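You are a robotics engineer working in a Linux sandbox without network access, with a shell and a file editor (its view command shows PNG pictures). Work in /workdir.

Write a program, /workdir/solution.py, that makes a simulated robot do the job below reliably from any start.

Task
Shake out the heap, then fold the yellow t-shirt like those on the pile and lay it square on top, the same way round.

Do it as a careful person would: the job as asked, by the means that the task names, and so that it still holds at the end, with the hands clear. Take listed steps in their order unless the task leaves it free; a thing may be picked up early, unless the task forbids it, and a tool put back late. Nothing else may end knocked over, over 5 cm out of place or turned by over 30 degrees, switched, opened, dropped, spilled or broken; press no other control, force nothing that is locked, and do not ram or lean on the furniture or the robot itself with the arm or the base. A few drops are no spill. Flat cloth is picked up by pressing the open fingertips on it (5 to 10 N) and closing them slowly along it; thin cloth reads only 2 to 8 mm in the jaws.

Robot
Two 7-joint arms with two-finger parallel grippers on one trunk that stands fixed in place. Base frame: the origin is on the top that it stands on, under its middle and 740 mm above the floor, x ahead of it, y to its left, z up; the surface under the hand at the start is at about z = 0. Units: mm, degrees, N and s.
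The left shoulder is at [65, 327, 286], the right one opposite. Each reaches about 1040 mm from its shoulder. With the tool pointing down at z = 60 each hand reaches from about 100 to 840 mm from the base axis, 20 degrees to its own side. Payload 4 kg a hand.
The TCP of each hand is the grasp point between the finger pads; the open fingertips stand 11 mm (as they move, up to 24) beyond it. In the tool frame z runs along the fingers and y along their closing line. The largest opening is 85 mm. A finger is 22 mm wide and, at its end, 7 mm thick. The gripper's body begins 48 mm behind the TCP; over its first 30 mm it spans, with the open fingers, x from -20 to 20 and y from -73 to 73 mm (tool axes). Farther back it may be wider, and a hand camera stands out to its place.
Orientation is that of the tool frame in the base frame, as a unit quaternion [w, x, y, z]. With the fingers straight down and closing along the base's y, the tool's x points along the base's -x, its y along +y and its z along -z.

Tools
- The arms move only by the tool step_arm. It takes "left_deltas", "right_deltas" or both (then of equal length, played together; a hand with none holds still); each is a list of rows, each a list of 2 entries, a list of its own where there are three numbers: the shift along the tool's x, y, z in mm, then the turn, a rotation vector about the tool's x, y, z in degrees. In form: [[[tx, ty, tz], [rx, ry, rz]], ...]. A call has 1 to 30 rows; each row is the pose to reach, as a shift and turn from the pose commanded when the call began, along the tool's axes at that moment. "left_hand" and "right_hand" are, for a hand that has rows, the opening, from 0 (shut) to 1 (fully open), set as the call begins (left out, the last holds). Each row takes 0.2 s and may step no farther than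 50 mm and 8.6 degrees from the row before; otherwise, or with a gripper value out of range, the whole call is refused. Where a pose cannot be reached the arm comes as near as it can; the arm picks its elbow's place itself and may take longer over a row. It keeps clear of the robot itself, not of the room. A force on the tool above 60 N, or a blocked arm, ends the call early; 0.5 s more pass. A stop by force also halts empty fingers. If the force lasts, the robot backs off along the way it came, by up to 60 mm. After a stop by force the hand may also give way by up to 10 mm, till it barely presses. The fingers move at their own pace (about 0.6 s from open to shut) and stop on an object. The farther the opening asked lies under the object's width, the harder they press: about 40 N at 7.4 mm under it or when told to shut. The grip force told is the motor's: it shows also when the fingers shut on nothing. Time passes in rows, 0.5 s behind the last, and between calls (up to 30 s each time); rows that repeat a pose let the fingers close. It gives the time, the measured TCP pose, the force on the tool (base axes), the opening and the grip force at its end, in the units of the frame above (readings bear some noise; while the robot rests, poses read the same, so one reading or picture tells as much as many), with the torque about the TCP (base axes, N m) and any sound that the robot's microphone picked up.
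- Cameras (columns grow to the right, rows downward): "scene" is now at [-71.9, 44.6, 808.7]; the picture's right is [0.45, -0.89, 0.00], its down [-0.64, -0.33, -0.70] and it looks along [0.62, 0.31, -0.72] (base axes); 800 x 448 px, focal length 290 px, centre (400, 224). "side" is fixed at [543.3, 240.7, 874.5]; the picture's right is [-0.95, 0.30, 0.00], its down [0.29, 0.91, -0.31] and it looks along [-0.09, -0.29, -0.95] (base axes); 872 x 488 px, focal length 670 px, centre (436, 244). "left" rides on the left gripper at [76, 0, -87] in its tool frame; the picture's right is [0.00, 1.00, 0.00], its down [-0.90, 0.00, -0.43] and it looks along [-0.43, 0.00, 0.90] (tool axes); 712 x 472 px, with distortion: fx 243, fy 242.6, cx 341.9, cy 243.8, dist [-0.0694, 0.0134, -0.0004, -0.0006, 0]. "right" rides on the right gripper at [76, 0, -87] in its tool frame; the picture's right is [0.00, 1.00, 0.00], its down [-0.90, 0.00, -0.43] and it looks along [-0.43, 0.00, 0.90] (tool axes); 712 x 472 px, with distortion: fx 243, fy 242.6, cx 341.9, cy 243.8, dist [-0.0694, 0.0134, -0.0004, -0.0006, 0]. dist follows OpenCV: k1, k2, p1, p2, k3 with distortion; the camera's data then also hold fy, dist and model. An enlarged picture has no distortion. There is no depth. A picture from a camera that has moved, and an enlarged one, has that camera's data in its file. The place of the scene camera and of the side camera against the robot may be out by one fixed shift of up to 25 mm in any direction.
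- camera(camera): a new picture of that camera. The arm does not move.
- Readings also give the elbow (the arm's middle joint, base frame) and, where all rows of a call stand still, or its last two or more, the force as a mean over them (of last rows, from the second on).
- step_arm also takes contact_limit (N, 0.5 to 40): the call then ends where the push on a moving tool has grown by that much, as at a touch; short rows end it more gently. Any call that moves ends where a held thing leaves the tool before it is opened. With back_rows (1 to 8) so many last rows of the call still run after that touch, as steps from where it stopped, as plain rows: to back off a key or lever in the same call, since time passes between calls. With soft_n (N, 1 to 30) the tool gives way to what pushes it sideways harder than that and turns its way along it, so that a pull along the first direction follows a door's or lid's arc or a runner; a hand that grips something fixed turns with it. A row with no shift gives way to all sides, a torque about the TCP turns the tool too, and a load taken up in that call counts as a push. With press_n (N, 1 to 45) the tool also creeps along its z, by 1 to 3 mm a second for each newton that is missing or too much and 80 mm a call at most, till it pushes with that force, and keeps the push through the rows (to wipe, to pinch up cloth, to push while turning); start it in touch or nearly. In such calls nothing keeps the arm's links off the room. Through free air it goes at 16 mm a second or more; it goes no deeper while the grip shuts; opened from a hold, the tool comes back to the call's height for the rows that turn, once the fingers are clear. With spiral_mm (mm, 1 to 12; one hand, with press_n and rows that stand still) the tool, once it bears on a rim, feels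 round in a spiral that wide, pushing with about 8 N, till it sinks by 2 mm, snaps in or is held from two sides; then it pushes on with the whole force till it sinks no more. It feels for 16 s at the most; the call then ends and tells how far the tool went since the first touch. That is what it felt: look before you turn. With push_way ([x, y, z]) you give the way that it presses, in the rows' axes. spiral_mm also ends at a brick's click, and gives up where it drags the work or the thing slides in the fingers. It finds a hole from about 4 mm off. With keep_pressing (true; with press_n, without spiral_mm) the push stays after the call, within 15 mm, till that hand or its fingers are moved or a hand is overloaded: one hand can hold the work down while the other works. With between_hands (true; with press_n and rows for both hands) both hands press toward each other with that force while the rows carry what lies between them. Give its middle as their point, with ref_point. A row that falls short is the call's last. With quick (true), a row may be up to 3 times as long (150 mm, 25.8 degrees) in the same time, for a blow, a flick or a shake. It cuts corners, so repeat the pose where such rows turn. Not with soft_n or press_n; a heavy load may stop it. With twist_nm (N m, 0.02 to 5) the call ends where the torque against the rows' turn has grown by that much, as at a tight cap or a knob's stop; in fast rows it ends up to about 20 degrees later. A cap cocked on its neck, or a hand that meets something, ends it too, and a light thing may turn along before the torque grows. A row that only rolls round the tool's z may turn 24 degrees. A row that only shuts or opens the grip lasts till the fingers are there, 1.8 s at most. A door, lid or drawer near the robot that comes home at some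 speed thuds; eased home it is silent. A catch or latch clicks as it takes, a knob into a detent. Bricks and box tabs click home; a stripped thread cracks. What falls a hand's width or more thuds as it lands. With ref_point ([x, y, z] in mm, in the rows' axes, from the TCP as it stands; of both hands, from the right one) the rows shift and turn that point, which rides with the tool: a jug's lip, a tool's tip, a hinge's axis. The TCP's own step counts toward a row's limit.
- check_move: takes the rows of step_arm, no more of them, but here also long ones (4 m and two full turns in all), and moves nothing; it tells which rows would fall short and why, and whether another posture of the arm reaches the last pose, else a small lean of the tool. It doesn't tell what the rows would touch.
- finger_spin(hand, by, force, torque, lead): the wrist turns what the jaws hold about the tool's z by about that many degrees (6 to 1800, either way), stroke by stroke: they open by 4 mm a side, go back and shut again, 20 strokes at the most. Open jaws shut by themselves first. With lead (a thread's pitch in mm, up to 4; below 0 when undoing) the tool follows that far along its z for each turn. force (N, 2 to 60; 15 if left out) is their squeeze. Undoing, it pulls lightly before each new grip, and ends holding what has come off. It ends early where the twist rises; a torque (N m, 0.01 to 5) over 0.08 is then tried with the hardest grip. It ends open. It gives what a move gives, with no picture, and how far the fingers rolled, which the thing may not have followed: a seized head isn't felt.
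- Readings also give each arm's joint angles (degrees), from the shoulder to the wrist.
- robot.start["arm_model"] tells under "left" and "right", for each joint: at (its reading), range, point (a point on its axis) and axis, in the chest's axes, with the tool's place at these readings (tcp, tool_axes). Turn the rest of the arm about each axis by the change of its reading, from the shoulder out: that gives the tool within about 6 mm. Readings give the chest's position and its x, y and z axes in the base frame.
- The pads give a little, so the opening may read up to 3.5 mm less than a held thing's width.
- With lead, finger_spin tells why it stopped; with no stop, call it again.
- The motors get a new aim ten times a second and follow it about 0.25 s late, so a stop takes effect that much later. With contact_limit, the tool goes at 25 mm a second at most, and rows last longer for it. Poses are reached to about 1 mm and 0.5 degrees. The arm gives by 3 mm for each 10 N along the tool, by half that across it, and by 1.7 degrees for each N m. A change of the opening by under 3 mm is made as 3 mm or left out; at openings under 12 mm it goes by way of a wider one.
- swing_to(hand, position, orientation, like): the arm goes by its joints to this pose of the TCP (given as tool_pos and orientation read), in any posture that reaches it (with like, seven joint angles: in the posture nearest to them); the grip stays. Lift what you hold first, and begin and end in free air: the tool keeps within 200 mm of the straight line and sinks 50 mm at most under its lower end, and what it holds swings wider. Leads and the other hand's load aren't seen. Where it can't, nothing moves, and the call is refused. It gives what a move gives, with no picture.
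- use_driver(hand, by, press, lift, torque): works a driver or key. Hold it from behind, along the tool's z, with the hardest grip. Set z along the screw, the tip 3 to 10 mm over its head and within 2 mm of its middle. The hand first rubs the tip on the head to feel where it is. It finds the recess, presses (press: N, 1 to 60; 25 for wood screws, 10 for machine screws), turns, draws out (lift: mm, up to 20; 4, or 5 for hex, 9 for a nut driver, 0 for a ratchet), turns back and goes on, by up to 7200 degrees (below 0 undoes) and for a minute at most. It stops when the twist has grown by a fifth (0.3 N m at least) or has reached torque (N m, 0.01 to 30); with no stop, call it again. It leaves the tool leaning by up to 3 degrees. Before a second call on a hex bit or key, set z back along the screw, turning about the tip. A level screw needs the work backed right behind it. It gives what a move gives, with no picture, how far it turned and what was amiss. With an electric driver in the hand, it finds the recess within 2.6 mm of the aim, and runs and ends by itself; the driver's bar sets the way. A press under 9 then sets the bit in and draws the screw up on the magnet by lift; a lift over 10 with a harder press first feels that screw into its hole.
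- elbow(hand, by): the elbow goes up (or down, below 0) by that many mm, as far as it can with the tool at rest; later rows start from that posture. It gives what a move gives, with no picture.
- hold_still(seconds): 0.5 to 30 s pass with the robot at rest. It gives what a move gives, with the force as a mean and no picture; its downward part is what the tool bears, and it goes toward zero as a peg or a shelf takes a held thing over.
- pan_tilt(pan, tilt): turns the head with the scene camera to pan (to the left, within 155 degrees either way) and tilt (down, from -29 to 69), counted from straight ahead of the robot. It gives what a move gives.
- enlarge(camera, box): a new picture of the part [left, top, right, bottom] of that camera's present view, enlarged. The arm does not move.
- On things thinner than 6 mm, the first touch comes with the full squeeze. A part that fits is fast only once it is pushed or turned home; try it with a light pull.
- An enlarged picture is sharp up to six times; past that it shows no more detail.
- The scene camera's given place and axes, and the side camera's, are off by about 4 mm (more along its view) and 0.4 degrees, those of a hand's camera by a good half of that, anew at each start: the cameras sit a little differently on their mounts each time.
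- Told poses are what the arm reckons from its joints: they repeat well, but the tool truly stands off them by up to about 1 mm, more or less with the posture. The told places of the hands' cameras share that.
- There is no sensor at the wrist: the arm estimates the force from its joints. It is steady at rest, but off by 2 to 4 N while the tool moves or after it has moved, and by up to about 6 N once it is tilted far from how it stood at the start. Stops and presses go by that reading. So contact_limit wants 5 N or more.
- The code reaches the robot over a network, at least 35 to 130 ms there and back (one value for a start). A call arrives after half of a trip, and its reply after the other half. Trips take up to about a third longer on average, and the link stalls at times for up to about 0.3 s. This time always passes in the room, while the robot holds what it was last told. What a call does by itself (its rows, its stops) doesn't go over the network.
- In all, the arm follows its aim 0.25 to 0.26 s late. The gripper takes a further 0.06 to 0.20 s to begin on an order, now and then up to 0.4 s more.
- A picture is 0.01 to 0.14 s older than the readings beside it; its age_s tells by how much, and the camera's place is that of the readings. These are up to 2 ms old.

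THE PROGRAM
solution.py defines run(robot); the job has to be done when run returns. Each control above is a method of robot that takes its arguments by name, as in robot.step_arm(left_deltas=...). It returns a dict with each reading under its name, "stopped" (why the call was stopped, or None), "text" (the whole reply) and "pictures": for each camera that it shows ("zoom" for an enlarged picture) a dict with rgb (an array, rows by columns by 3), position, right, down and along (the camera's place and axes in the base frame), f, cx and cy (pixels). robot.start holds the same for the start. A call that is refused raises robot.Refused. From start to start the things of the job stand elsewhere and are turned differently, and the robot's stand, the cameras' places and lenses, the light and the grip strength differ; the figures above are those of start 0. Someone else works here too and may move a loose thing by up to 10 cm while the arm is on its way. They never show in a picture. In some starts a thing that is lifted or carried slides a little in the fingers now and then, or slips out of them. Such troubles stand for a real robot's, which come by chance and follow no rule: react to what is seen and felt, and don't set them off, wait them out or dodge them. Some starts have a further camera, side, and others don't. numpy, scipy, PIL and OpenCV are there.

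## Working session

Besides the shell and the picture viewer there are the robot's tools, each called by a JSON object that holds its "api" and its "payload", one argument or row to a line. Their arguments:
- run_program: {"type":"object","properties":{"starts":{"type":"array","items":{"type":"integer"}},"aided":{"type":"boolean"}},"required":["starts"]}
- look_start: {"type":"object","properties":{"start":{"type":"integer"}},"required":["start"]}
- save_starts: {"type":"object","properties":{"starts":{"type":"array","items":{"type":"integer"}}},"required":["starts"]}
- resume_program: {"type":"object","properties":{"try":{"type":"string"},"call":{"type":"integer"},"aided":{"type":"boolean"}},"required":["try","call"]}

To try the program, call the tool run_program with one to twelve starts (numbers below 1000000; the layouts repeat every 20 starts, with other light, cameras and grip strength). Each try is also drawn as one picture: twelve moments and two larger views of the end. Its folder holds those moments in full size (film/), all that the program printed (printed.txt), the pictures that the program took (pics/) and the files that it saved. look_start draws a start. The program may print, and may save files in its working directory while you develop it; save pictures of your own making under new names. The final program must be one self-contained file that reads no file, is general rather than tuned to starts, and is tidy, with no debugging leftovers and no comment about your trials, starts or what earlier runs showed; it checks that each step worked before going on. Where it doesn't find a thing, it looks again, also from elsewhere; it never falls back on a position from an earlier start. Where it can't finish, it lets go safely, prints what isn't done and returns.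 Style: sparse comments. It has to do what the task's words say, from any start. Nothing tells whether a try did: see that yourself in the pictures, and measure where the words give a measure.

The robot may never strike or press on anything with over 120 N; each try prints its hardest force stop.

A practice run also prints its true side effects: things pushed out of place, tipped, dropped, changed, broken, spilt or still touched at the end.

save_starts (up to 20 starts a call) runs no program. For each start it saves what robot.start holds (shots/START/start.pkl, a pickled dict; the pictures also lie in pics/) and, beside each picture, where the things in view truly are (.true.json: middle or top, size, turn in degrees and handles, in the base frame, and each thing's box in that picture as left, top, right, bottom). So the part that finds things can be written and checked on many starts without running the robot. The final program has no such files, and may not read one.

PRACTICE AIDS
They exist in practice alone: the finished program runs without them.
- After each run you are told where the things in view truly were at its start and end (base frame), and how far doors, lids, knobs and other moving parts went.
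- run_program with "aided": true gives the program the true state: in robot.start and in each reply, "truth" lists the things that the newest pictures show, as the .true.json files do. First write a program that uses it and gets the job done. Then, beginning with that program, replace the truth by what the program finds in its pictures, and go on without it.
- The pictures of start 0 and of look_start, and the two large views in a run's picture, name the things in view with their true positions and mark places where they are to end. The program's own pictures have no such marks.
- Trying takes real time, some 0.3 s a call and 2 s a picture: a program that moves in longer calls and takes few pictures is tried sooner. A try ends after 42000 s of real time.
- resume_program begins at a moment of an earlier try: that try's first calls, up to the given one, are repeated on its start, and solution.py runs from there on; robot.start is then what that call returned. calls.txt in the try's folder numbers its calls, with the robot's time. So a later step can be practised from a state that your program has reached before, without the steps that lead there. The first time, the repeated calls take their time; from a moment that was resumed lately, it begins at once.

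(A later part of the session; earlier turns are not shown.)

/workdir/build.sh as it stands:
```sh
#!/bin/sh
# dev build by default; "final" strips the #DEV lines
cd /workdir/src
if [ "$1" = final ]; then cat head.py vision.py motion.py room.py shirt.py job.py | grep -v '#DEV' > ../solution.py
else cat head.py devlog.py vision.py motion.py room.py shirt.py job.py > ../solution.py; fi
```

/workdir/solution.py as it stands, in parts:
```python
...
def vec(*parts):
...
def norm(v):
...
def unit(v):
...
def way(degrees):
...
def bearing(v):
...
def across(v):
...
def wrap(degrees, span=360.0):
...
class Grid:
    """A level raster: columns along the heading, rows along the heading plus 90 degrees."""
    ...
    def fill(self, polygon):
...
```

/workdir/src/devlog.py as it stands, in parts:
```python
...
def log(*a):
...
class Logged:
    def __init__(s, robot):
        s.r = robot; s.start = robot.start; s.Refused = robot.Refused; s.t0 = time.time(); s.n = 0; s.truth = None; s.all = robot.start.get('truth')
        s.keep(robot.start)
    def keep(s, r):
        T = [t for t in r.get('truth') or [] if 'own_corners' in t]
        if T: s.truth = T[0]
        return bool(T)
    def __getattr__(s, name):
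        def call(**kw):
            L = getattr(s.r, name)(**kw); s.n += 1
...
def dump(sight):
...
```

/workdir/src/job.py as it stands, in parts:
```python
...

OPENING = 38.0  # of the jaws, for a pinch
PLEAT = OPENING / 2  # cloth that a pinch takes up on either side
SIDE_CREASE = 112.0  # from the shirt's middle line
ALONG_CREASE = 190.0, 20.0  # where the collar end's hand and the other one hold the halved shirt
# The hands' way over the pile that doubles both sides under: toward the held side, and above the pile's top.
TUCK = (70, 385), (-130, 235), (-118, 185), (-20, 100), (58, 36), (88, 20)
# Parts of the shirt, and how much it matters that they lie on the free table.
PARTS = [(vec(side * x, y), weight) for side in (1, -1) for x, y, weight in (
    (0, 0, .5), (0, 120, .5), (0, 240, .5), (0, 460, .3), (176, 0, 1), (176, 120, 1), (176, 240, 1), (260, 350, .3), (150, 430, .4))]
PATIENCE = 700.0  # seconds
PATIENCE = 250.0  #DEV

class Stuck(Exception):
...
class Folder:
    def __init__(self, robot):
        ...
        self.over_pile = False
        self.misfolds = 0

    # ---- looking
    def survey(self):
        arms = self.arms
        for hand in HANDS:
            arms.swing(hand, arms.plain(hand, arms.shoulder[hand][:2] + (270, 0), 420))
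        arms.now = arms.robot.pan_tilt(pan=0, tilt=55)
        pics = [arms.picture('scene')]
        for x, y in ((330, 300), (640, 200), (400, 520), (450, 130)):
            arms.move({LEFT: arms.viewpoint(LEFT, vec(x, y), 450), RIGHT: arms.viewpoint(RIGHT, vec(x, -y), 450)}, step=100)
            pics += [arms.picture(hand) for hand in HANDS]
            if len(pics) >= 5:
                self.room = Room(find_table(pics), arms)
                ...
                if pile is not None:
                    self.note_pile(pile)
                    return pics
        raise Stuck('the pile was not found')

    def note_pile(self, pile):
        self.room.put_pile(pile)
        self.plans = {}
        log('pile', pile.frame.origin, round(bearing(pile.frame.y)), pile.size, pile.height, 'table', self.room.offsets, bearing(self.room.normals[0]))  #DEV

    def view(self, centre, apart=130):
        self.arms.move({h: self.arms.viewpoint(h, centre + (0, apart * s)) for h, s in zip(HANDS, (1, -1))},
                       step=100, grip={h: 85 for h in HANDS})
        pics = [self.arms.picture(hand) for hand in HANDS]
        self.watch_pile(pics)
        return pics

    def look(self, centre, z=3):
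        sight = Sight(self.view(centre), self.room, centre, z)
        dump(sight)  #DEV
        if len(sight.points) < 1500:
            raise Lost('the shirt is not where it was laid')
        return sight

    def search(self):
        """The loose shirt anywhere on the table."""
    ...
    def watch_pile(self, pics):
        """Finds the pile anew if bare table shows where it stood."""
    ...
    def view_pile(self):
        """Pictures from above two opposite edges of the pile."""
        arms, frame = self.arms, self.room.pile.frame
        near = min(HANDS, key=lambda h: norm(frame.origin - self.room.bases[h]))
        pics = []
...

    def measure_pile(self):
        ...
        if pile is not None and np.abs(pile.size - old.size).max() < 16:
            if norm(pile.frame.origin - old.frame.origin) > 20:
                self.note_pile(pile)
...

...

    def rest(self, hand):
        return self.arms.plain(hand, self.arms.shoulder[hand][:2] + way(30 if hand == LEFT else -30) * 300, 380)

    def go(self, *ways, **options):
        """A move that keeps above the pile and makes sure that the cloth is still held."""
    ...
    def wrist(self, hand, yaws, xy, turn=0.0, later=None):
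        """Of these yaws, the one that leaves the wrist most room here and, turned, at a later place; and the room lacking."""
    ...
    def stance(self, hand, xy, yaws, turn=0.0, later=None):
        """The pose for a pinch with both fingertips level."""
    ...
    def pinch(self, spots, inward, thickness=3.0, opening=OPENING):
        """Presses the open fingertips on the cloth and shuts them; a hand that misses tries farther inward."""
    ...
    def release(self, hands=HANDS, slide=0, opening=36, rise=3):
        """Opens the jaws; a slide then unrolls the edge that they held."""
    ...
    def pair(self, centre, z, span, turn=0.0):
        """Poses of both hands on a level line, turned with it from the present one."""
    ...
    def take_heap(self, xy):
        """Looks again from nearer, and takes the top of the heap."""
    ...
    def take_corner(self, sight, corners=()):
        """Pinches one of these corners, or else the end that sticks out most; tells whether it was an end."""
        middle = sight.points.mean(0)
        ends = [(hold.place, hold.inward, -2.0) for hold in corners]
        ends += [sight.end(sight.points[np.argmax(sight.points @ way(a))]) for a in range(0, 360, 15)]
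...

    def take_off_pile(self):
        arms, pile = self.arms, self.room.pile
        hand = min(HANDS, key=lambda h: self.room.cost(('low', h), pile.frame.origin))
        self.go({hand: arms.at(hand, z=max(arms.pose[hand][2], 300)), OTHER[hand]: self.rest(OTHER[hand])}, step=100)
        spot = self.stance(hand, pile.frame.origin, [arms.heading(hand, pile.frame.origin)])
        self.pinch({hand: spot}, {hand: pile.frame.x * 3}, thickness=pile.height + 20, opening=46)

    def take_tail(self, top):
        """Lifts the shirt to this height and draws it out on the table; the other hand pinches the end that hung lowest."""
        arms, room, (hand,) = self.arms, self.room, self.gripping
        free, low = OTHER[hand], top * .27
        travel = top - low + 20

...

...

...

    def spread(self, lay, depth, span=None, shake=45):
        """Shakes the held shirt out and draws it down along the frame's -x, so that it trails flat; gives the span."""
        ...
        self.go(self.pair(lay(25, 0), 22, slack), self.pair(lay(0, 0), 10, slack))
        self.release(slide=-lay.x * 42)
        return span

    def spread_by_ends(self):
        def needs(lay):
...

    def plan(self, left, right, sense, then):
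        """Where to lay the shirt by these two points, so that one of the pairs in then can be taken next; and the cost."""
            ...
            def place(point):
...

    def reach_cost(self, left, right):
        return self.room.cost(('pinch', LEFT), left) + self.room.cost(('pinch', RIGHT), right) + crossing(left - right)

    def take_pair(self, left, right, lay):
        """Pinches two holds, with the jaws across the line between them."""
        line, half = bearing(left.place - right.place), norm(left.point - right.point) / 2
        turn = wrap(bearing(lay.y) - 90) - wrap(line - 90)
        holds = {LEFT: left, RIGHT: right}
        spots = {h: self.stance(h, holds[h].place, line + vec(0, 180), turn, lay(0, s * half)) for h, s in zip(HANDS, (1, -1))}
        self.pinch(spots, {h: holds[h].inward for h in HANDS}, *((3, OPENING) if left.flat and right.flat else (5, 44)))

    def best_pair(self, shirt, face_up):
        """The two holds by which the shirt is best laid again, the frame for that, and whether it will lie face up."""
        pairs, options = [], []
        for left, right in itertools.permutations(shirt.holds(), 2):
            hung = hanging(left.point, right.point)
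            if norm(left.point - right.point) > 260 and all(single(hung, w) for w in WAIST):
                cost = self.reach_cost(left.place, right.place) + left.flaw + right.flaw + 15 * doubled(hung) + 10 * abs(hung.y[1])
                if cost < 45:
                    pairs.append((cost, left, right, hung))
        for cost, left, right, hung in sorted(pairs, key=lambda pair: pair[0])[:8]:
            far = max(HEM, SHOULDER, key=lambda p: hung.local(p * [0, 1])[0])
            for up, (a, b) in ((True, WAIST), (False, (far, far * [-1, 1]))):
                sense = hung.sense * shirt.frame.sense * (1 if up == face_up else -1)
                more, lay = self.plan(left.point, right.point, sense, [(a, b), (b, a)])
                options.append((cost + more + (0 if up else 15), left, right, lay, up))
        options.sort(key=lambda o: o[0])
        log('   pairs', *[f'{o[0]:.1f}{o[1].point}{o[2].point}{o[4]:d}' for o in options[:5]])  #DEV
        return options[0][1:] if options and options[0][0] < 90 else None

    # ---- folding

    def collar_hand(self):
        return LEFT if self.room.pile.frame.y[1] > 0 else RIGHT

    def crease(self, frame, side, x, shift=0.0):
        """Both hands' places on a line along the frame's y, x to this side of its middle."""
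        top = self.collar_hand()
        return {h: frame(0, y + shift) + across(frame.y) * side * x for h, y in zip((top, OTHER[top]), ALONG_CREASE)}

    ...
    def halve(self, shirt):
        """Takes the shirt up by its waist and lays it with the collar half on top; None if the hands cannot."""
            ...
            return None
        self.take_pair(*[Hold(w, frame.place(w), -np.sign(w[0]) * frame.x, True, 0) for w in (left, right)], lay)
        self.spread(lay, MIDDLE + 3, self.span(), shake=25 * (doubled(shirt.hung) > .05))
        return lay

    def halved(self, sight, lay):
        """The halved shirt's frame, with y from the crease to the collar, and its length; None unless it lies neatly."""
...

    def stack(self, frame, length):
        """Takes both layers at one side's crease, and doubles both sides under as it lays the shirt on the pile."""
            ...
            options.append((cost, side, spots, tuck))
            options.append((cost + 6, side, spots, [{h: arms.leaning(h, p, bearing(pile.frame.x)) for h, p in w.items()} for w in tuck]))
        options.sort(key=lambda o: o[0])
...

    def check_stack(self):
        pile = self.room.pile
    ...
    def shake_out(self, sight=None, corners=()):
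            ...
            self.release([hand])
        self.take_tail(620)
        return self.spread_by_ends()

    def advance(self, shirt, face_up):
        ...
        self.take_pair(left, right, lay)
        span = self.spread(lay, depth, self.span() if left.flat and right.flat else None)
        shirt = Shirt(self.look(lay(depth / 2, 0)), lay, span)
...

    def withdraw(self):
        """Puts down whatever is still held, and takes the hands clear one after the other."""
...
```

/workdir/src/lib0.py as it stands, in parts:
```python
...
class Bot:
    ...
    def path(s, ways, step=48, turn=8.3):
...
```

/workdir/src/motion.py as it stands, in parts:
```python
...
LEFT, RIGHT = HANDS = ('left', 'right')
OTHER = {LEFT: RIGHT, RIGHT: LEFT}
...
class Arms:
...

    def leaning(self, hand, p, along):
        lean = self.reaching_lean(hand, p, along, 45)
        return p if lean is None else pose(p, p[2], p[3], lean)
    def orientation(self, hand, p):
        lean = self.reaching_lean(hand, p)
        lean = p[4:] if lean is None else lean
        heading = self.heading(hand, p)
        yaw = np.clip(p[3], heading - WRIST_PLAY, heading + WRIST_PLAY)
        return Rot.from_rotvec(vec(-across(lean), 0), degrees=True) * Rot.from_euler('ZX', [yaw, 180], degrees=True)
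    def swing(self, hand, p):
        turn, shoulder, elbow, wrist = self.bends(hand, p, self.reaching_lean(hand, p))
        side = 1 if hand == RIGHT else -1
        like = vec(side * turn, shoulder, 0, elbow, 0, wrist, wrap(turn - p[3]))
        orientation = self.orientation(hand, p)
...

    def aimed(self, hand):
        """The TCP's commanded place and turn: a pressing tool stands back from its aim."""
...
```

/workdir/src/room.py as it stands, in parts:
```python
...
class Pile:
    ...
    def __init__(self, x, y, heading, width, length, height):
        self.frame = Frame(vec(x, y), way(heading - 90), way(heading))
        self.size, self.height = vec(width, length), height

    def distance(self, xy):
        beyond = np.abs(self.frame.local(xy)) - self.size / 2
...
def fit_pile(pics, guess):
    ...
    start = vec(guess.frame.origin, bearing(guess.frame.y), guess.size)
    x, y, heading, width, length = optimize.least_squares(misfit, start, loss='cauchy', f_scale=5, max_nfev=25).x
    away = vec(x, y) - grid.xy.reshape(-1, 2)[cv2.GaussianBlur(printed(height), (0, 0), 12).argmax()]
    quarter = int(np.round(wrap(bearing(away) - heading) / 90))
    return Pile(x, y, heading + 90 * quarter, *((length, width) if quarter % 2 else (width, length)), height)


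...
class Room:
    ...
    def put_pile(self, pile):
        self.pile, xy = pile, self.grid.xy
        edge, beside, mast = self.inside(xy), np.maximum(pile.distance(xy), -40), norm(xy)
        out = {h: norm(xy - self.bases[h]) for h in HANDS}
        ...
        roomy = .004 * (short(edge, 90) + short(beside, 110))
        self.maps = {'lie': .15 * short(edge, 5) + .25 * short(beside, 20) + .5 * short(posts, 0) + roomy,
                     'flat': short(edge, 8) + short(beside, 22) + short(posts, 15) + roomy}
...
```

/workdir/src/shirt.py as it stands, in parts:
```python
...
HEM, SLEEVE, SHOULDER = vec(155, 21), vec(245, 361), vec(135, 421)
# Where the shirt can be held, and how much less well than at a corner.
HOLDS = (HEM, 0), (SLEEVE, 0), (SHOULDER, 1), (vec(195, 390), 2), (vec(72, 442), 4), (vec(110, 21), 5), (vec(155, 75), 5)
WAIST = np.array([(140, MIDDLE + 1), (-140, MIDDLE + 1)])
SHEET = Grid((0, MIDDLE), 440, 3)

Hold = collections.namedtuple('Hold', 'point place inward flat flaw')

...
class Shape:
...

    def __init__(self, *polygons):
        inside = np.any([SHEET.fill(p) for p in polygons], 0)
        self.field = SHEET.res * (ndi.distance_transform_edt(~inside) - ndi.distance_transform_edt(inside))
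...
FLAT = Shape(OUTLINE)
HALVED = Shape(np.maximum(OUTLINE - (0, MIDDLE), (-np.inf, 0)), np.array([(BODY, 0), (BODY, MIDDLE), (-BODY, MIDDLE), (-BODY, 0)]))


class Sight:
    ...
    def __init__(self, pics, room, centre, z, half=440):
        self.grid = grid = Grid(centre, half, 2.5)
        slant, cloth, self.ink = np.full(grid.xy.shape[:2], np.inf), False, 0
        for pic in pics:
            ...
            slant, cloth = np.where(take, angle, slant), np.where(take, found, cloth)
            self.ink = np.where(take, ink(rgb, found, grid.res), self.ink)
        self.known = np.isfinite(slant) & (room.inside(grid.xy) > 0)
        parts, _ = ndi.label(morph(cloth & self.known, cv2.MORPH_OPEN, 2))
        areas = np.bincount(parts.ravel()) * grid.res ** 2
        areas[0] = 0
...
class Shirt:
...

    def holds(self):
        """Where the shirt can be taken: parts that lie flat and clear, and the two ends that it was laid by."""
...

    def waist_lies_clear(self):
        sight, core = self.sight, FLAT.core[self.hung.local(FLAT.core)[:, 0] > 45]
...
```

```bash
cd /workdir && cp -r src old/src_011 && python3 - <<'E'
def sub(s,a,b):
    assert s.count(a)==1,(s.count(a),a); return s.replace(a,b)
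def between(s,a,b,new):
    i=s.index(a); j=s.index(b,i); return s[:i]+new+s[j:]
p='src/motion.py'; s=open(p).read()
s=sub(s,"""    def aimed(self, hand):""",'''    def settle(self, hand, play):
        """Swings the elbow back to the top if it has wandered; tells whether it is there."""
        if abs(self.now[hand + '_joint angles'][2]) > play:
            try:
                self.swing(hand, self.pose[hand])
            except self.robot.Refused as e:  #DEV
                log('REFUSED', e)  #DEV
                return False  #DEV
            except self.robot.Refused:
                return False
        return True

    def aimed(self, hand):''')
s=sub(s,"turn, shoulder, elbow, wrist = self.bends(hand, p, self.reaching_lean(hand, p))","turn, shoulder, elbow, wrist = self.bends(hand, p, self.leaning(hand, p)[4:])")
s=sub(s,"like = vec(side * turn, shoulder, 0, elbow, 0, wrist, wrap(turn - p[3]))","like = vec(side * turn, shoulder, 0, elbow, 0, wrist, np.clip(turn - p[3], -170, 170))")
s=sub(s,"""    def leaning(self, hand, p, along):
        lean = self.reaching_lean(hand, p, along, 45)""","""    def leaning(self, hand, p, along=None, limit=100):
        lean = self.reaching_lean(hand, p, along, limit)""")
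s=sub(s,"""        lean = self.reaching_lean(hand, p)
        lean = p[4:] if lean is None else lean
        heading = self.heading(hand, p)
        yaw""","""        lean, heading = self.leaning(hand, p)[4:], self.heading(hand, p)
        yaw""")
open(p,'w').write(s)

p='src/room.py'; s=open(p).read()
s=sub(s,"np.maximum(pile.distance(xy), -40)","pile.distance(xy)")
s=sub(s,"'lie': .15 * short(edge, 5) + .25 * short(beside, 20) + .5 * short(posts, 0) + roomy,","'lie': .07 * short(edge, 5) + .3 * short(edge, -110) + .25 * short(beside, 20) + .5 * short(posts, 0) + roomy,")
open(p,'w').write(s)

p='src/shirt.py'; s=open(p).read()
s=sub(s,"HOLDS = (HEM, 0), (SLEEVE, 0), (SHOULDER, 1), (vec(195, 390), 2), (vec(72, 442), 4), (vec(110, 21), 5), (vec(155, 75), 5)","HOLDS = (SLEEVE, 0), (HEM, 2), (vec(195, 390), 4), (SHOULDER, 8)")
s=sub(s,"# Where the shirt can be held, and how much less well than at a corner.","# Where the shirt can be held, and how much less well than at a sleeve's tip.")
s=sub(s,"Hold = collections.namedtuple('Hold', 'point place inward flat flaw')","Hold = collections.namedtuple('Hold', 'point place inward flat flaw hand', defaults=[True, 0, None])")
s=between(s,"    def holds(self):","    def waist_lies_clear",'''    def holds(self, held):
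        """Where the shirt can be taken: parts that lie flat and clear, and the two ends that it was laid by."""
        found = []
        for point, flaw in [(p * [side, 1], flaw) for p, flaw in HOLDS for side in (1, -1)]:
            edge = self.edge_near(point)
            if single(self.hung, point) and self.sight.traced(edge) > .45 + self.sight.crossed(edge):
                found.append(Hold(point, self.frame.place(point), unit((vec(0, MIDDLE) - point) @ self.frame.axes), True, flaw))
        points = self.sight.points[self.lay.local(self.sight.points)[:, 0] < 70]
        for hand, grip, sign in zip(HANDS, self.grips, (1, -1)):
            corner, flaw = min(HOLDS[:2], key=lambda hold: norm(hold[0] - np.abs(grip)))
            corner = corner * [np.sign(grip[0]), 1]
            if hand in held:
                found.append(Hold(grip, held[hand], None, False, flaw + norm(corner - grip) / 20, hand))
            elif norm(corner - grip) < 70 and len(points):
                spot, inward, blunt = self.sight.end(points[np.argmax(points @ (sign * self.lay.y - .3 * self.lay.x))])
                if blunt < 10:
                    found.append(Hold(corner, spot, inward, False, flaw + 2))
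        return found

''')
s=sub(s,"slant, cloth, self.ink = np.full(grid.xy.shape[:2], np.inf), False, 0","slant, cloth, self.ink, self.rough = np.full(grid.xy.shape[:2], np.inf), False, 0, 0")
s=sub(s,"""            self.ink = np.where(take, ink(rgb, found, grid.res), self.ink)
""","""            self.ink = np.where(take, ink(rgb, found, grid.res), self.ink)
            shade = np.log(rgb[..., 0].astype(np.float32) + 5)
            self.rough = np.where(take, cv2.GaussianBlur(shade, (0, 0), 4) - cv2.GaussianBlur(shade, (0, 0), 1), self.rough)
""")
s+='''

class Halved:
    """The shirt as it lies folded in half: its frame has y from the crease, through the print, to the collar."""

    def __init__(self, sight, lay):
        self.sight, self.frame = sight, None
        x, y = lay.local(sight.rim).T
        x, y = (c[(np.abs(x + PLEAT) < 60) & (np.abs(y) < 125)] for c in (x, y))
        self.mark = sight.print_near(lay(PRINT[1] - MIDDLE - PLEAT, 0))
        if self.mark is not None and len(x) > 40:
            slope, offset = stats.siegelslopes(x, y)
            up = unit(lay.x - slope * lay.y)
            self.frame = Frame(self.mark - up * ((self.mark - lay(offset, 0)) @ up), -across(up), up)
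            local = self.frame.local(sight.points)
            self.length = np.percentile(local[np.abs(local[:, 0]) < SIDE_CREASE, 1], 99.7)

    def edge(self, y, half):
        return self.frame.place(np.linspace((-half, y), (half, y), 60))

    def neat(self):
        sight, frame = self.sight, self.frame
        if frame is None:
            return False
        x, y = frame.local(sight.points).T
        sides = np.abs(np.percentile(x[np.abs(y - 20) < 15], [1, 99]))
        plain = (np.abs(x) < SIDE_CREASE - 8) & (y > 12) & (y < 190) & (np.hypot(x, y - MIDDLE) > 100) & ((np.abs(x) > 68) | (y > 115))
        wrinkled = np.mean(sight.rough[sight.cloth][plain] > .03)
        crease, hem = sight.traced(self.edge(0, SIDE_CREASE + 15)), sight.traced(self.edge(self.length - 10, SIDE_CREASE), 16)
        log('   halved', frame.origin, round(bearing(frame.y)), 'length', round(self.length), 'mark', frame.local(self.mark)[1].round(), 'sides', sides, np.round([crease, hem, wrinkled, np.percentile(sight.rough[sight.cloth][plain], 98)], 3).tolist())  #DEV
        return (abs(self.length - MIDDLE - 4) < 17 and abs(frame.local(self.mark)[1] + MIDDLE - PRINT[1]) < 13
                and sides.min() > SIDE_CREASE + 22 and crease > .8 and hem > .6 and wrinkled < .05)
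'''
s=sub(s,"HALVED = Shape(np.maximum(OUTLINE - (0, MIDDLE), (-np.inf, 0)), np.array([(BODY, 0), (BODY, MIDDLE), (-BODY, MIDDLE), (-BODY, 0)]))\n","")
s=sub(s,"SHEET = Grid(","""OPENING = 38.0  # of the jaws, for a pinch
PLEAT = OPENING / 2  # cloth that a pinch takes up on either side
SIDE_CREASE = 112.0  # from the shirt's middle line
SHEET = Grid(""")
s=sub(s,"""    def __init__(self, *polygons):
        inside = np.any([SHEET.fill(p) for p in polygons], 0)""","""    def __init__(self, polygon):
        inside = SHEET.fill(polygon)""")
open(p,'w').write(s)

p='src/job.py'; s=open(p).read()
s=between(s,"OPENING = 38.0","ALONG_CREASE","")
s=sub(s,"""                    self.note_pile(pile)
                    return pics
        raise Stuck('the pile was not found')
""",'''                    self.note_pile(pile)
                    return pics
        raise Stuck('the pile was not found')

    def feel_pile(self):
        """Takes the pile's height from a light touch."""
        arms, pile = self.arms, self.room.pile
        hand = self.nearest_hand(pile.frame.origin)
        spot = arms.plain(hand, pile.frame.origin, pile.height + 40)
        self.go({hand: pose(spot, 250, spot[3]), OTHER[hand]: self.rest(OTHER[hand])}, {hand: spot}, step=70, grip={hand: 0})
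        arms.move(*[{hand: spot}] * 2, press_n=7)
        log('felt', arms.tip(hand), arms.force(hand))  #DEV
        pile.height = max(arms.tip(hand)[2], pile.height - 10)
        self.go({hand: arms.at(hand, z=250)}, step=100)
''')
s=between(s,"    def view(self, centre","    def look(",'''    def view(self, centre, apart=130):
        """Pictures from above this place, by the hands that are free."""
        arms = self.arms
        targets = {h: centre + (0, apart * s) for h, s in zip(HANDS, (1, -1))}
        for hand in self.gripping:
            targets = {OTHER[hand]: centre + 90 * unit(centre - arms.pose[hand][:2])}
        arms.move({h: arms.viewpoint(h, xy) for h, xy in targets.items()}, step=100, grip={h: 85 for h in targets})
        pics = [arms.picture(hand) for hand in targets]
        self.watch_pile(pics)
        return pics

''')
s=sub(s,"near = min(HANDS, key=lambda h: norm(frame.origin - self.room.bases[h]))","near = self.nearest_hand(frame.origin)")
s=sub(s,"""            if norm(pile.frame.origin - old.frame.origin) > 20:""","""            pile.height = old.height
            if norm(pile.frame.origin - old.frame.origin) > 20:""")
s=sub(s,"""    def rest(self, hand):""","""    def nearest_hand(self, xy):
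        return min(HANDS, key=lambda h: self.room.cost(('low', h), xy) + norm(xy - self.room.bases[h]) / 100)

    def rest(self, hand):""")
s=sub(s,"""        arms = self.arms
        for _ in range(3):
            self.go({h: pose(p, max(85 + thickness, .6 * arms.pose[h][2]), p[3], p[4:]) for h, p in spots.items()},
                    step=100, grip={h: opening for h in spots})
""","""        arms = self.arms
        for hand in spots:
            arms.settle(hand, 30)
        for _ in range(3):
            self.go({h: pose(p, max(85 + thickness, .6 * arms.pose[h][2]), p[3], p[4:]) for h, p in spots.items()},
                    step=100, grip={h: opening for h in spots})
            for hand in spots:
                arms.settle(hand, 55)
""")
s=sub(s,"""ends = [(hold.place, hold.inward, -2.0) for hold in corners]""","""ends = [(hold.place, hold.inward, hold.flaw - 4) for hold in corners]""")
s=sub(s,"""        hand = min(HANDS, key=lambda h: self.room.cost(('low', h), pile.frame.origin))
        self.go({hand: arms.at(hand, z=max(arms.pose[hand][2], 300)), OTHER[hand]: self.rest(OTHER[hand])}, step=100)
""","""        hand = self.nearest_hand(pile.frame.origin)
        self.go({OTHER[hand]: self.rest(OTHER[hand])}, step=100)
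""")
s=between(s,"        free, low = OTHER[hand], top * .27","        dump(sight)  #DEV\n        points",'''        free, travel = OTHER[hand], top * .7 + 80

        def needs(line):
            spots = [(('high', hand), line(0, 0), 1), (('low', hand), line(0, travel), .5)]
            spots += [(('pinch', free), line(0, k * travel), 1) for k in (.27, .5)]
            spots += [('flat', line(x, k * travel), .3) for x in (-110, 0, 110) for k in (.12, .4, .7, 1)]
            return crossing(line.y * travel * (.6 if hand == LEFT else -.6)), spots

        line = room.place(needs, [1])[1]
        yaws = bearing(line.y) + vec(0, 180)
        self.go({hand: arms.at(hand, z=max(arms.pose[hand][2], top * .45)), free: self.rest(free)},
                {hand: pose(line(0, 0), top, self.wrist(hand, yaws, line(0, 0), later=line(0, travel))[0])}, step=70, grip={free: 85})
        # The tip trails only if it is dragged as it lands.
        self.go(*[{hand: arms.at(hand, line(0, k * travel), z * top)} for k, z in ((.1, .98), (.62, .75), (1, .41))])
        self.go({free: arms.viewpoint(free, line(0, .3 * travel), 260)}, step=100)
        sight = Sight([arms.picture(free)], room, line(0, .35 * travel), 6, 300)
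''')
s=sub(s,"def spread(self, lay, depth, span=None, shake=45):","def spread(self, lay, depth, span=None, shake=45, keep=None):")
s=sub(s,"self.release(slide=-lay.x * 42)","self.release([h for h in HANDS if h != keep], slide=-lay.x * 42)")
s=between(s,"    def spread_by_ends(self):","    def plan(",'''    def spread_by_ends(self, keep):
        """Most often these are a sleeve and the hem's far corner. The hand that is likely to have the sleeve holds on."""
        side = 1 if keep == LEFT else -1

        def needs(lay):
            sleeve = lay(300, -side * 110)
            spots = [('lie', lay(x, side * y), weight) for x, y, weight in DIAGONAL]
            spots += [(('pinch', OTHER[keep]), sleeve, 1), (('pinch', OTHER[keep]), lay(0, -side * 245), .1)]
            for hand, s in zip(HANDS, (1, -1)):
                spots += [(('low', hand), lay(-10, s * 255), 1), (('high', hand), lay(400, s * 255), 1), (('pinch', hand), lay(105, s * 140), .15)]
            return crossing(lay.y * 400) + crossing((lay(0, side * 250) - sleeve) * side), spots

        cost, lay = self.room.place(needs)
        log('plan ends', round(cost, 1), lay.origin, round(bearing(lay.x)), lay.sense)  #DEV
        span = self.spread(lay, 350, keep=keep)
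        return Shirt(self.look(lay(160, 0)), lay, span)

''')
s=sub(s,"PATIENCE = 700.0","""DIAGONAL = ((0, 250, .3), (0, 125, 1), (0, 0, 1), (0, -125, 1), (0, -250, .7), (150, 160, 1), (150, 0, 1), (150, -160, 1), (300, 0, 1),
            (330, 165, .3), (330, -165, .5))
PATIENCE = 700.0""")
s=sub(s,"# Parts of the shirt, and how much it matters that they lie on the free table.","# Parts of the flat shirt and of one laid by a diagonal, and how much it matters that they lie on the free table.")
s=between(s,"    def reach_cost(","    # ---- folding",'''    def reach_cost(self, left, right):
        return sum(self.room.cost(('pinch', h), xy) for h, xy in zip(HANDS, (left, right))) + crossing(left - right)

    def holds(self, shirt):
        return shirt.holds({h: self.arms.pose[h][:2] for h in self.gripping}) if shirt.fit > .8 else []

    def let_go(self, lay):
        if self.gripping:
            self.release(list(self.gripping), slide=-lay.x * 42)

    def take_pair(self, left, right, lay):
        """Pinches two holds, with the jaws across the line between them."""
        line, half = bearing(left.place - right.place), norm(left.point - right.point) / 2
        turn = wrap(bearing(lay.y) - 90) - wrap(line - 90)
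        holds = {h: (hold, lay(0, s * half)) for h, hold, s in zip(HANDS, (left, right), (1, -1)) if hold.hand is None}
        spots = {h: self.stance(h, hold.place, line + vec(0, 180), turn, later) for h, (hold, later) in holds.items()}
        flat = all(hold.flat for hold, _ in holds.values())
        self.pinch(spots, {h: hold.inward for h, (hold, _) in holds.items()}, *((3, OPENING) if flat else (5, 44)))

    def best_pair(self, shirt, face_up):
        """The two holds by which the shirt is best laid again, the frame for that, and whether it will lie face up."""
        pairs, options = [], []
        for left, right in itertools.permutations(self.holds(shirt), 2):
            hung = hanging(left.point, right.point)
            if left.hand != RIGHT and right.hand != LEFT and norm(left.point - right.point) > 295 and all(single(hung, w) for w in WAIST):
                cost = sum(self.room.cost(('pinch', h), hold.place) for h, hold in zip(HANDS, (left, right)) if hold.hand is None)
                cost += crossing(left.place - right.place) + left.flaw + right.flaw + 15 * abs(hung.y[1])
                pairs.append((cost, left, right, hung))
        for cost, left, right, hung in sorted(pairs, key=lambda pair: pair[0])[:4]:
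            far = max(HEM, SLEEVE, key=lambda p: hung.local(p * [0, 1])[0])
            for up, (a, b) in ((True, WAIST), (False, (far, far * [-1, 1]))):
                sense = hung.sense * shirt.frame.sense * (1 if up == face_up else -1)
                more, lay = self.plan(left.point, right.point, sense, [(a, b), (b, a)])
                options.append((cost + more + (0 if up else 20), left, right, lay, up))
        options.sort(key=lambda o: o[0])
        log('   pairs', *[f'{o[0]:.1f}{o[1].point}{o[2].point}{o[4]:d}' for o in options[:5]])  #DEV
        return options[0][1:] if options and options[0][0] < 45 else None

''')
s=sub(s,"""        self.take_pair(*[Hold(w, frame.place(w), -np.sign(w[0]) * frame.x, True, 0) for w in (left, right)], lay)
        self.spread(lay, MIDDLE + 3, self.span(), shake=25 * (doubled(shirt.hung) > .05))
""","""        self.let_go(shirt.lay)
        self.take_pair(*[Hold(w, frame.place(w), -np.sign(w[0]) * frame.x) for w in (left, right)], lay)
        self.spread(lay, MIDDLE + 3, self.span(), shake=25)
""")
s=between(s,"    def halved(self, sight","    def stack(","")
s=sub(s,"arms.leaning(h, p, bearing(pile.frame.x))","arms.leaning(h, p, bearing(pile.frame.x), 45)")
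s=between(s,"    def check_stack(self):","    def withdraw(",'''    def stacked(self):
        """Whether the pile is now higher by one shirt, square, and hardly larger."""
        pile, pics = self.room.pile, self.view_pile()
        stack = find_pile(pics, self.room.inside, Pile(*pile.frame.origin, bearing(pile.frame.y), *pile.size, pile.height + 18))
        if stack is None:
            return False
        turn = wrap(bearing(stack.frame.y) - bearing(pile.frame.y))
        log('stack', pile.frame.local(stack.frame.origin), round(turn, 1), stack.size, stack.height, 'mark', stack.frame.local(stack.mark), 'out', round(stack.sticking_out))  #DEV
        return True  #DEV
        return (stack.height > pile.height + 2 and abs(turn) < 10 and (stack.size < pile.size + 40).all()
                and abs(stack.frame.local(stack.mark)[0]) < 22 and stack.sticking_out < 18)

    # ---- the whole job

    def take_anywhere(self):
        """Takes the shirt from wherever it lies; tells whether by an end."""
        if self.over_pile:
            self.over_pile, centre = False, self.room.pile.frame.origin
            if len(Sight(self.view(centre), self.room, centre, 10).points) < 1000:
                self.take_off_pile()
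                return False
        return self.take_corner(self.search())

    def shake_out(self, at_end):
        """From a hold by one hand, gets two far ends of the shirt into the hands, and lays it out by them."""
        (hand,) = self.gripping
        if not at_end:
            self.take_tail(400)
            self.release([hand])
            hand = OTHER[hand]
        self.take_tail(620)
        shirt = self.spread_by_ends(hand)
        return shirt, shirt.face_up(False)

    def advance(self, shirt, face_up):
        """One more step from the way the shirt lies; gives the way it lies then, or None once it is on the pile."""
        log('shirt fit', round(shirt.fit, 2), *shirt.grips, 'up', face_up, *[f'{h.point}{h.hand or ("" if h.flat else "e")}' for h in self.holds(shirt)])  #DEV
        if shirt.fit > .8 and shirt.waist_lies_clear() and face_up:
            lay = self.halve(shirt)
            if lay is not None:
                self.measure_pile()
                halved = Halved(self.look(lay(100, 0), 6), lay)
                if halved.neat():
                    return self.stack(halved.frame, halved.length)
                shirt = Shirt(halved.sight, lay, 2 * BODY - 40)
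                face_up = shirt.face_up(False)
        choice = self.best_pair(shirt, face_up)
        if choice is None:
            corners = [hold for hold in self.holds(shirt) if hold.flaw < 3.5]
            if any(hold.hand and hold.flaw < 1.5 for hold in corners):
                return self.shake_out(True)
            self.let_go(shirt.lay)
            return self.shake_out(self.take_corner(shirt.sight, [hold for hold in corners if hold.flat]))
        left, right, lay, up = choice
        if not (left.hand or right.hand):
            self.let_go(shirt.lay)
        depth = hanging(left.point, right.point).local(OUTLINE)[:, 0].max()
        self.take_pair(left, right, lay)
        self.by_ends = True
        span = self.spread(lay, depth, self.span() if left.flat and right.flat else None)
        shirt = Shirt(self.look(lay(depth / 2, 0)), lay, span)
        return shirt, shirt.face_up(up and not face_up)

    def recover(self):
        """Brings the arms back to their usual posture, with at most one of them holding the shirt."""
        arms = self.arms
        self.gripping = {h for h in self.gripping if arms.width(h) > 1}
        if len(self.gripping) == 2:
            hand = max(HANDS, key=lambda h: abs(arms.now[h + '_joint angles'][2]))
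            self.gripping.remove(hand)
            arms.move(grip={hand: 60})
        for hand in HANDS:
            arms.move({hand: arms.at(hand, z=max(arms.pose[hand][2], 280))}, step=70)
            if not arms.settle(hand, 30):
                arms.move({hand: self.rest(hand)}, step=70)
                arms.settle(hand, 30)

    def work(self):
        heap = Sight(self.survey()[1:], self.room, (450, 0), 35, 700).points
        self.feel_pile()
        while self.arms.now['time'] < PATIENCE:
            try:
                if len(heap) > 1000:
                    heap, centre = [], heap.mean(0)
                    self.take_heap(centre)
                state = self.shake_out(self.by_ends if self.gripping else self.take_anywhere())
                while state is not None and self.arms.now['time'] < PATIENCE:
                    state = self.advance(*state)
                if state is None and self.stacked():
                    return
            except (Lost, self.arms.robot.Refused) as trouble:
                log('LOST', trouble)  #DEV
                self.recover()
        raise Stuck('the shirt is not folded and stacked')

''')
s=sub(s,"        self.by_ends = True\n        span = self.spread(lay, depth, self.span() if","        span = self.spread(lay, depth, self.span() if")
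s=sub(s,"        self.misfolds = 0\n","        self.by_ends = False\n")
s=sub(s,"""        self.take_tail(620)
        shirt =""","""        self.by_ends, self.over_pile = True, False
        self.take_tail(620)
        shirt =""")
s=sub(s,"""        self.let_go(shirt.lay)
        self.take_pair(*[Hold(w""","""        self.let_go(shirt.lay)
        self.by_ends = False
        self.take_pair(*[Hold(w""")
s=sub(s,"PATIENCE = 250.0  #DEV","PATIENCE = 270.0  #DEV")
open(p,'w').write(s)

p='src/room.py'; s=open(p).read()
s=sub(s,"""    x, y, heading, width, length = optimize.least_squares(misfit, start, loss='cauchy', f_scale=5, max_nfev=25).x
    away = vec(x, y) - grid.xy.reshape(-1, 2)[cv2.GaussianBlur(printed(height), (0, 0), 12).argmax()]
    quarter = int(np.round(wrap(bearing(away) - heading) / 90))
    return Pile(x, y, heading + 90 * quarter, *((length, width) if quarter % 2 else (width, length)), height)
""","""    x, y, heading, width, length = box = optimize.least_squares(misfit, start, loss='cauchy', f_scale=5, max_nfev=25).x
    mark = grid.xy.reshape(-1, 2)[cv2.GaussianBlur(printed(height), (0, 0), 12).argmax()]
    quarter = int(np.round(wrap(bearing(vec(x, y) - mark) - heading) / 90))
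    pile = Pile(x, y, heading + 90 * quarter, *((length, width) if quarter % 2 else (width, length)), height)
    pile.mark, pile.sticking_out = mark, np.percentile(misfit(box), 99)
    return pile
""")
s=sub(s,"""        self.size, self.height = vec(width, length), height
""","""        self.size, self.height = vec(width, length), height
        self.mark, self.sticking_out = None, 0.0
""")
open(p,'w').write(s)

p='src/devlog.py'; s=open(p).read()
s=sub(s,"        if T: s.truth = T[0]\n","""        if T: s.truth = T[0]
        P = [(np.round(t['centre'][:2]).tolist(), t.get('yaw')) for t in r.get('truth') or [] if t['name'].startswith('folded') and t['centre'][2] > 20]
        if P and P != getattr(s, 'P_', None): s.P_ = P; log('   TRUE PILE', P)
""")
s=s.replace("s.all = robot.start.get('truth')","s.P_ = None")
open(p,'w').write(s)
E
python3 -c "
import json;print([ {k:v for k,v in t.items()} for t in json.load(open('/workdir/shots/0/pics/000_scene.true.json'))][1])" 2>&1 | cut -c1-400; ./build.sh && cat > /tmp/t.py <<'E'
import sys,os; sys.path[:0]=['/workdir','/workdir/tools']
import solution as S, numpy as np, cv2
from tops import pic
from lays import room
from sheet import sheet
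S.log=print; ims=[]
for run,ns,i,o,b in (('011_start109',(114,115),9,(320,22),64),('011_start103',(108,109),3,(330,0),70)):
    lay=S.Frame(S.vec(o),S.way(b),S.way(b+90)); s=S.Sight([pic(run,n) for n in ns],room(i),lay(100,0),6); H=S.Halved(s,lay); print(H.neat())
    g=S.Grid(H.frame(0,110),220,1,S.bearing(H.frame.x)); ims.append(cv2.cvtColor((128-s.read(s.rough,g.xy)*1500).clip(0,255).astype(np.uint8)[::-1],cv2.COLOR_GRAY2BGR))
cv2.imwrite('/workdir/v/a.png',sheet(ims,2,441))
E
rm -f v/a.png; python3 /tmp/t.py
```

```text
Traceback (most recent call last):
  File "<string>", line 2, in <module>
    import json;print([ {k:v for k,v in t.items()} for t in json.load(open('/workdir/shots/0/pics/000_scene.true.json'))][1])
                                        ^^^^^^^
AttributeError: 'str' object has no attribute 'items'
   ink 2071
   halved [307.  10.] 63 length 239 mark 62.0 sides [173. 178.] [1.0, 1.0, 0.007, 0.018]
True
   ink 1741
   halved [297.  -6.] 69 length 238 mark 55.0 sides [169. 175.] [1.0, 1.0, 0.027, 0.036]
True
```

View /workdir/v/a.png

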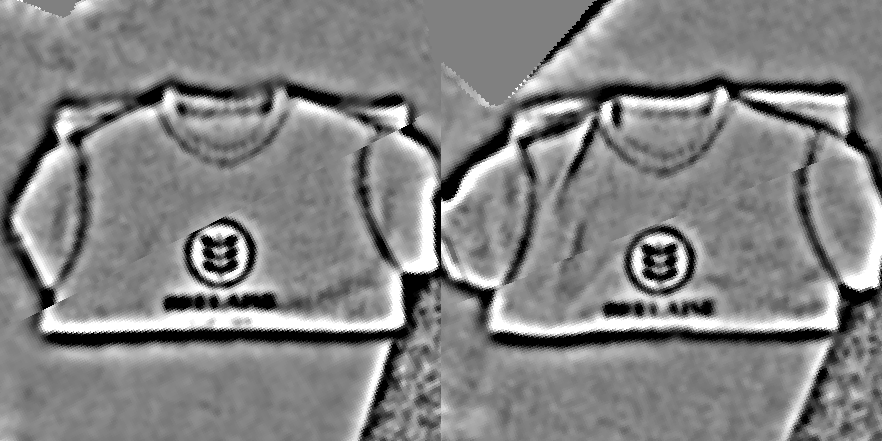

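```bash
cd /workdir && python3 -c "
import pickle,json;d=json.load(open('/workdir/shots/0/pics/000_scene.true.json'));print(str(d)[-700:])"; sed -i 's/(y < 190) \& (np.hypot(x, y - MIDDLE) > 100) \& ((np.abs(x) > 68) | (y > 115))/(y < 200) \& (np.hypot(x, y - MIDDLE) > 82) \& ((np.abs(x) > 70) | (y > 128))/' src/shirt.py && ./build.sh && python3 /tmp/t.py | grep halved; for n in 0 5 16 9; do timeout 250 python3 tools/sim.py $n 2>&1 | tail -3 | cut -c1-250; grep -v '^  #\|sight\|ink' /tmp/m$n/log.txt | cut -c1-170 | head -24; done
```

```text
name': 'yellow t-shirt', 'centre': [623.0, 85.0, 35.0], 'corners': [[743.0, 129.0, 4.0], [527.0, 145.0, 11.0], [510.0, 43.0, 7.0], [666.0, 3.0, 10.0]], 'top_z': 128.0, 'own_corners': [[676.0, 146.0, 2.0], [643.0, 75.0, 1.0], [535.0, 133.0, 1.0], [717.0, 88.0, 3.0]], 'lies_open': 0.18, 'neck': [525.0, 44.0, 2.0], 'box': [452, 221, 509, 278]}, {'name': 'folded yellow t-shirt', 'centre': [329.0, 371.0, 31.0], 'size': [215.0, 244.0, 21.0], 'yaw': 59.0, 'tilt': 0, 'foot_top_z': [21.0, 41.0], 'box': [322, 242, 409, 319]}, {'name': 'folded yellow t-shirt', 'centre': [322.0, 368.0, 10.0], 'size': [215.0, 244.0, 21.0], 'yaw': 57.0, 'tilt': 0, 'foot_top_z': [-2.0, 22.0], 'box': [326, 284, 410, 323]}]}
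   halved [307.  10.] 63 length 239 mark 62.0 sides [173. 178.] [1.0, 1.0, 0.006, 0.017]
   halved [297.  -6.] 69 length 238 mark 55.0 sides [169. 175.] [1.0, 1.0, 0.036, 0.047]
Not done: the shirt is not on the table
0 t 256 box [-108. -118.] [105.  95.] neck [-21.  54.] ['LOST the cloth could not be pinched'] [(115, '\nrow 3 close: arms -15 mast 131'), (117, '\nrow 0 close: arms -15 mast 131'), (118, '\nrow 0 close: arms -10 mast 131'), (119, '\nrow 0 close: arm
pile [329. 371.] 149 [201. 229.] 36.0 table [662. 266. 548. 536.] 45.0
felt [329. 371.  76.] [0. 0. 0.]
pile now [329. 371.] 149.1 [202. 230.] 34.0
      mock grip right [17. 17.] 1
      mock grip left [143. 425.] 13
      mock grip right [-145.   10.] 7
plan ends 0.7 [ 270. -110.] 25 1.0
span 503
pile now [329. 371.] 149.0 [202. 230.] 34.0
shirt fit 0.96 [219. 379.] [-159.   19.] up True [-245.  361.] [-195.  390.] [135. 421.] [-135.  421.] [219. 379.]left
   waist [False, False] [0.32, 0.0, 0.0, 0.0, 1.0, 0.11, 0.0, 0.98]
   pairs 3.4[219. 379.][-245.  361.]1 7.2[219. 379.][-195.  390.]1 11.5[135. 421.][-245.  361.]1 12.9[219. 379.][-135.  421.]1 23.3[219. 379.][-245.  361.]0
      mock grip right [236. 361.] 4
span 530
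shirt fit 0.09 [153.  19.] [-45. 457.] up False
   pairs
      mock grip right [118. 360.] 13
      mock grip left [-187.  103.] 9
plan ends 0.4 [580.  10.] 170 -1.0
span 502
shirt fit 0.96 [153.  19.] [-237.  370.] up True [245. 361.] [195. 390.] [135. 421.] [-135.  421.] [-237.  370.]right
   waist [False, False] [0.27, 0.0, 0.0, 1.0, 0.0, 0.0, 0.0, 0.96]
   pairs 1.9[245. 361.][-237.  370.]1 6.0[195. 390.][-237.  370.]1 11.4[135. 421.][-237.  370.]1 11.4[245. 361.][-135.  421.]1 22.2[245. 361.][-237.  370.]0
      mock grip left [241. 361.] 3
Not done: the shirt is not folded and stacked
5 t 289 box [-262. -437.] [-197. -369.] neck [-250. -400.] ['LOST no end of the shirt lies within reach', 'LOST no end of the shirt lies within reach', 'LOST no end of the shirt lies within reach', 'LOST no end of the shirt lies within reach', 'LOST 
pile [219. 154.] 129 [201. 229.] 36.0 table [464. 274. 552. 526.] 45.0
felt [219. 154.  76.] [0. 0. 0.]
pile now [219. 154.] 129.0 [201. 229.] 36.0
      mock grip right [-69. 275.] 1
      mock grip left [195. 136.] 9
      mock grip right [-258.  353.] 4
plan ends 4.7 [ 250. -140.] 20 1.0
span 502
pile now
shirt fit 0.79 [129.  19.] [-243.  352.] up True
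   pairs
      mock grip right [251. 361.] 10
      mock grip left [-158.   14.] 5
plan ends 6.6 [ 240. -200.] 15 1.0
span 503
pile now [219. 154.] 129.0 [201. 229.] 36.0
shirt fit 0.76 [240. 346.] [-159.   19.] up True
   pairs
      mock grip right [-83. 211.] 12
LOST no end of the shirt lies within reach
LOST no end of the shirt lies within reach
LOST no end of the shirt lies within reach
LOST no end of the shirt lies within reach
LOST no end of the shirt lies within reach
Not done: the shirt is not folded and stacked
16 t 293 box [-398. -228.] [ -6. 313.] neck [-62.  -1.] [] [(61, '\nrow 8 close: arms -2 mast 228')]
pile [ 447. -184.] 48 [201. 229.] 36.0 table [476. 548. 322. 664.] 45.0
felt [ 447. -184.   76.] [0. 0. 0.]
pile now [ 447. -184.] 48.0 [202. 230.] 34.0
      mock grip right [-52. 482.] 1
      mock grip left [-43.  26.] 6
      mock grip right [154. 424.] 23
plan ends 4.3 [ 210. -270.] 0 1.0
span 502
shirt fit 0.96 [159.  37.] [-237.  370.] up True [-135.  421.] [159.  37.]left [-245.  361.]e
   waist [False, False] [0.3, 0.0, 0.0, 0.72, 0.0, 0.0, 1.0, 0.91]
   pairs
      mock grip right [-158.   17.] 6
      mock grip left [227. 390.] 10
plan ends 7.5 [260.  60.] -25 1.0
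span 502
pile now
shirt fit 0.96 [159.  37.] [-243.  352.] up False [245. 361.] [195. 390.] [-195.  390.] [135. 421.] [-135.  421.] [-243.  352.]right
   waist [False, False] [0.27, 0.0, 0.0, 1.0, 0.0, 0.0, 0.0, 0.07]
   pairs 17.1[245. 361.][-243.  352.]1 26.4[195. 390.][-243.  352.]1 29.6[245. 361.][-195.  390.]1 30.9[195. 390.][-195.  390.]1 33.3[245. 361.][-243.  352.]0
      mock grip left [241. 361.] 3
span 530
shirt fit 0.19 [ 27. 454.] [-159.   19.] up True
   pairs
      mock grip left [237. 355.] 13
Not done: the shirt is not folded and stacked
9 t 292 box [-107. -115.] [111.  86.] neck [-26.  80.] ['LOST the cloth could not be pinched'] []
pile [315. 522.] 130 [199. 226.] 40 table [770. 422. 556. 376.] 45.0
felt [315. 522.  80.] [0. 0. 0.]
pile now [316. 523.] 130.1 [207. 237.] 22.0
      mock grip right [-52. 241.] 1
      mock grip left [252. 373.] 3
      mock grip right [-162.   21.] 5
plan ends 1.8 [350. 310.] -25 1.0
span 503
pile now
shirt fit 0.83 [129.  19.] [-243.  352.] up False [245. 361.] [195. 390.] [-195.  390.] [135. 421.] [-135.  421.] [129.  19.]left [-245.  361.]e
   waist [True, False] [0.22, 0.03, 0.09, 1.0, 0.0, 0.0, 1.0, 0.92]
   pairs 4.6[245. 361.][-245.  361.]1 8.7[245. 361.][-195.  390.]1 11.1[195. 390.][-245.  361.]1 13.2[195. 390.][-195.  390.]1 27.7[245. 361.][-245.  361.]0
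      mock grip left [255. 354.] 5
      mock grip right [-246.  361.] 10
span 480
shirt fit 0.96 [243. 367.] [-243.  352.] up True [155.  21.] [-155.   21.] [-245.  361.]e
   waist [True, True] [0.17, 0.0, 0.0, 0.25, 1.0, 0.0, 0.0, 0.93]
   halve 0.1 5.3 12.4
      mock grip left [131. 227.] 5
      mock grip right [-138.  258.] 3
span 280
pile now [315. 524.] 129.8 [207. 236.] 22.0
   pairs 9.8[155.  21.][-155.   21.]1 43.5[155.  21.][-155.   21.]0 186.1[-155.   21.][155.  21.]1 205.6[-155.   21.][155.  21.]0
      mock grip left [172. 103.] 5
```

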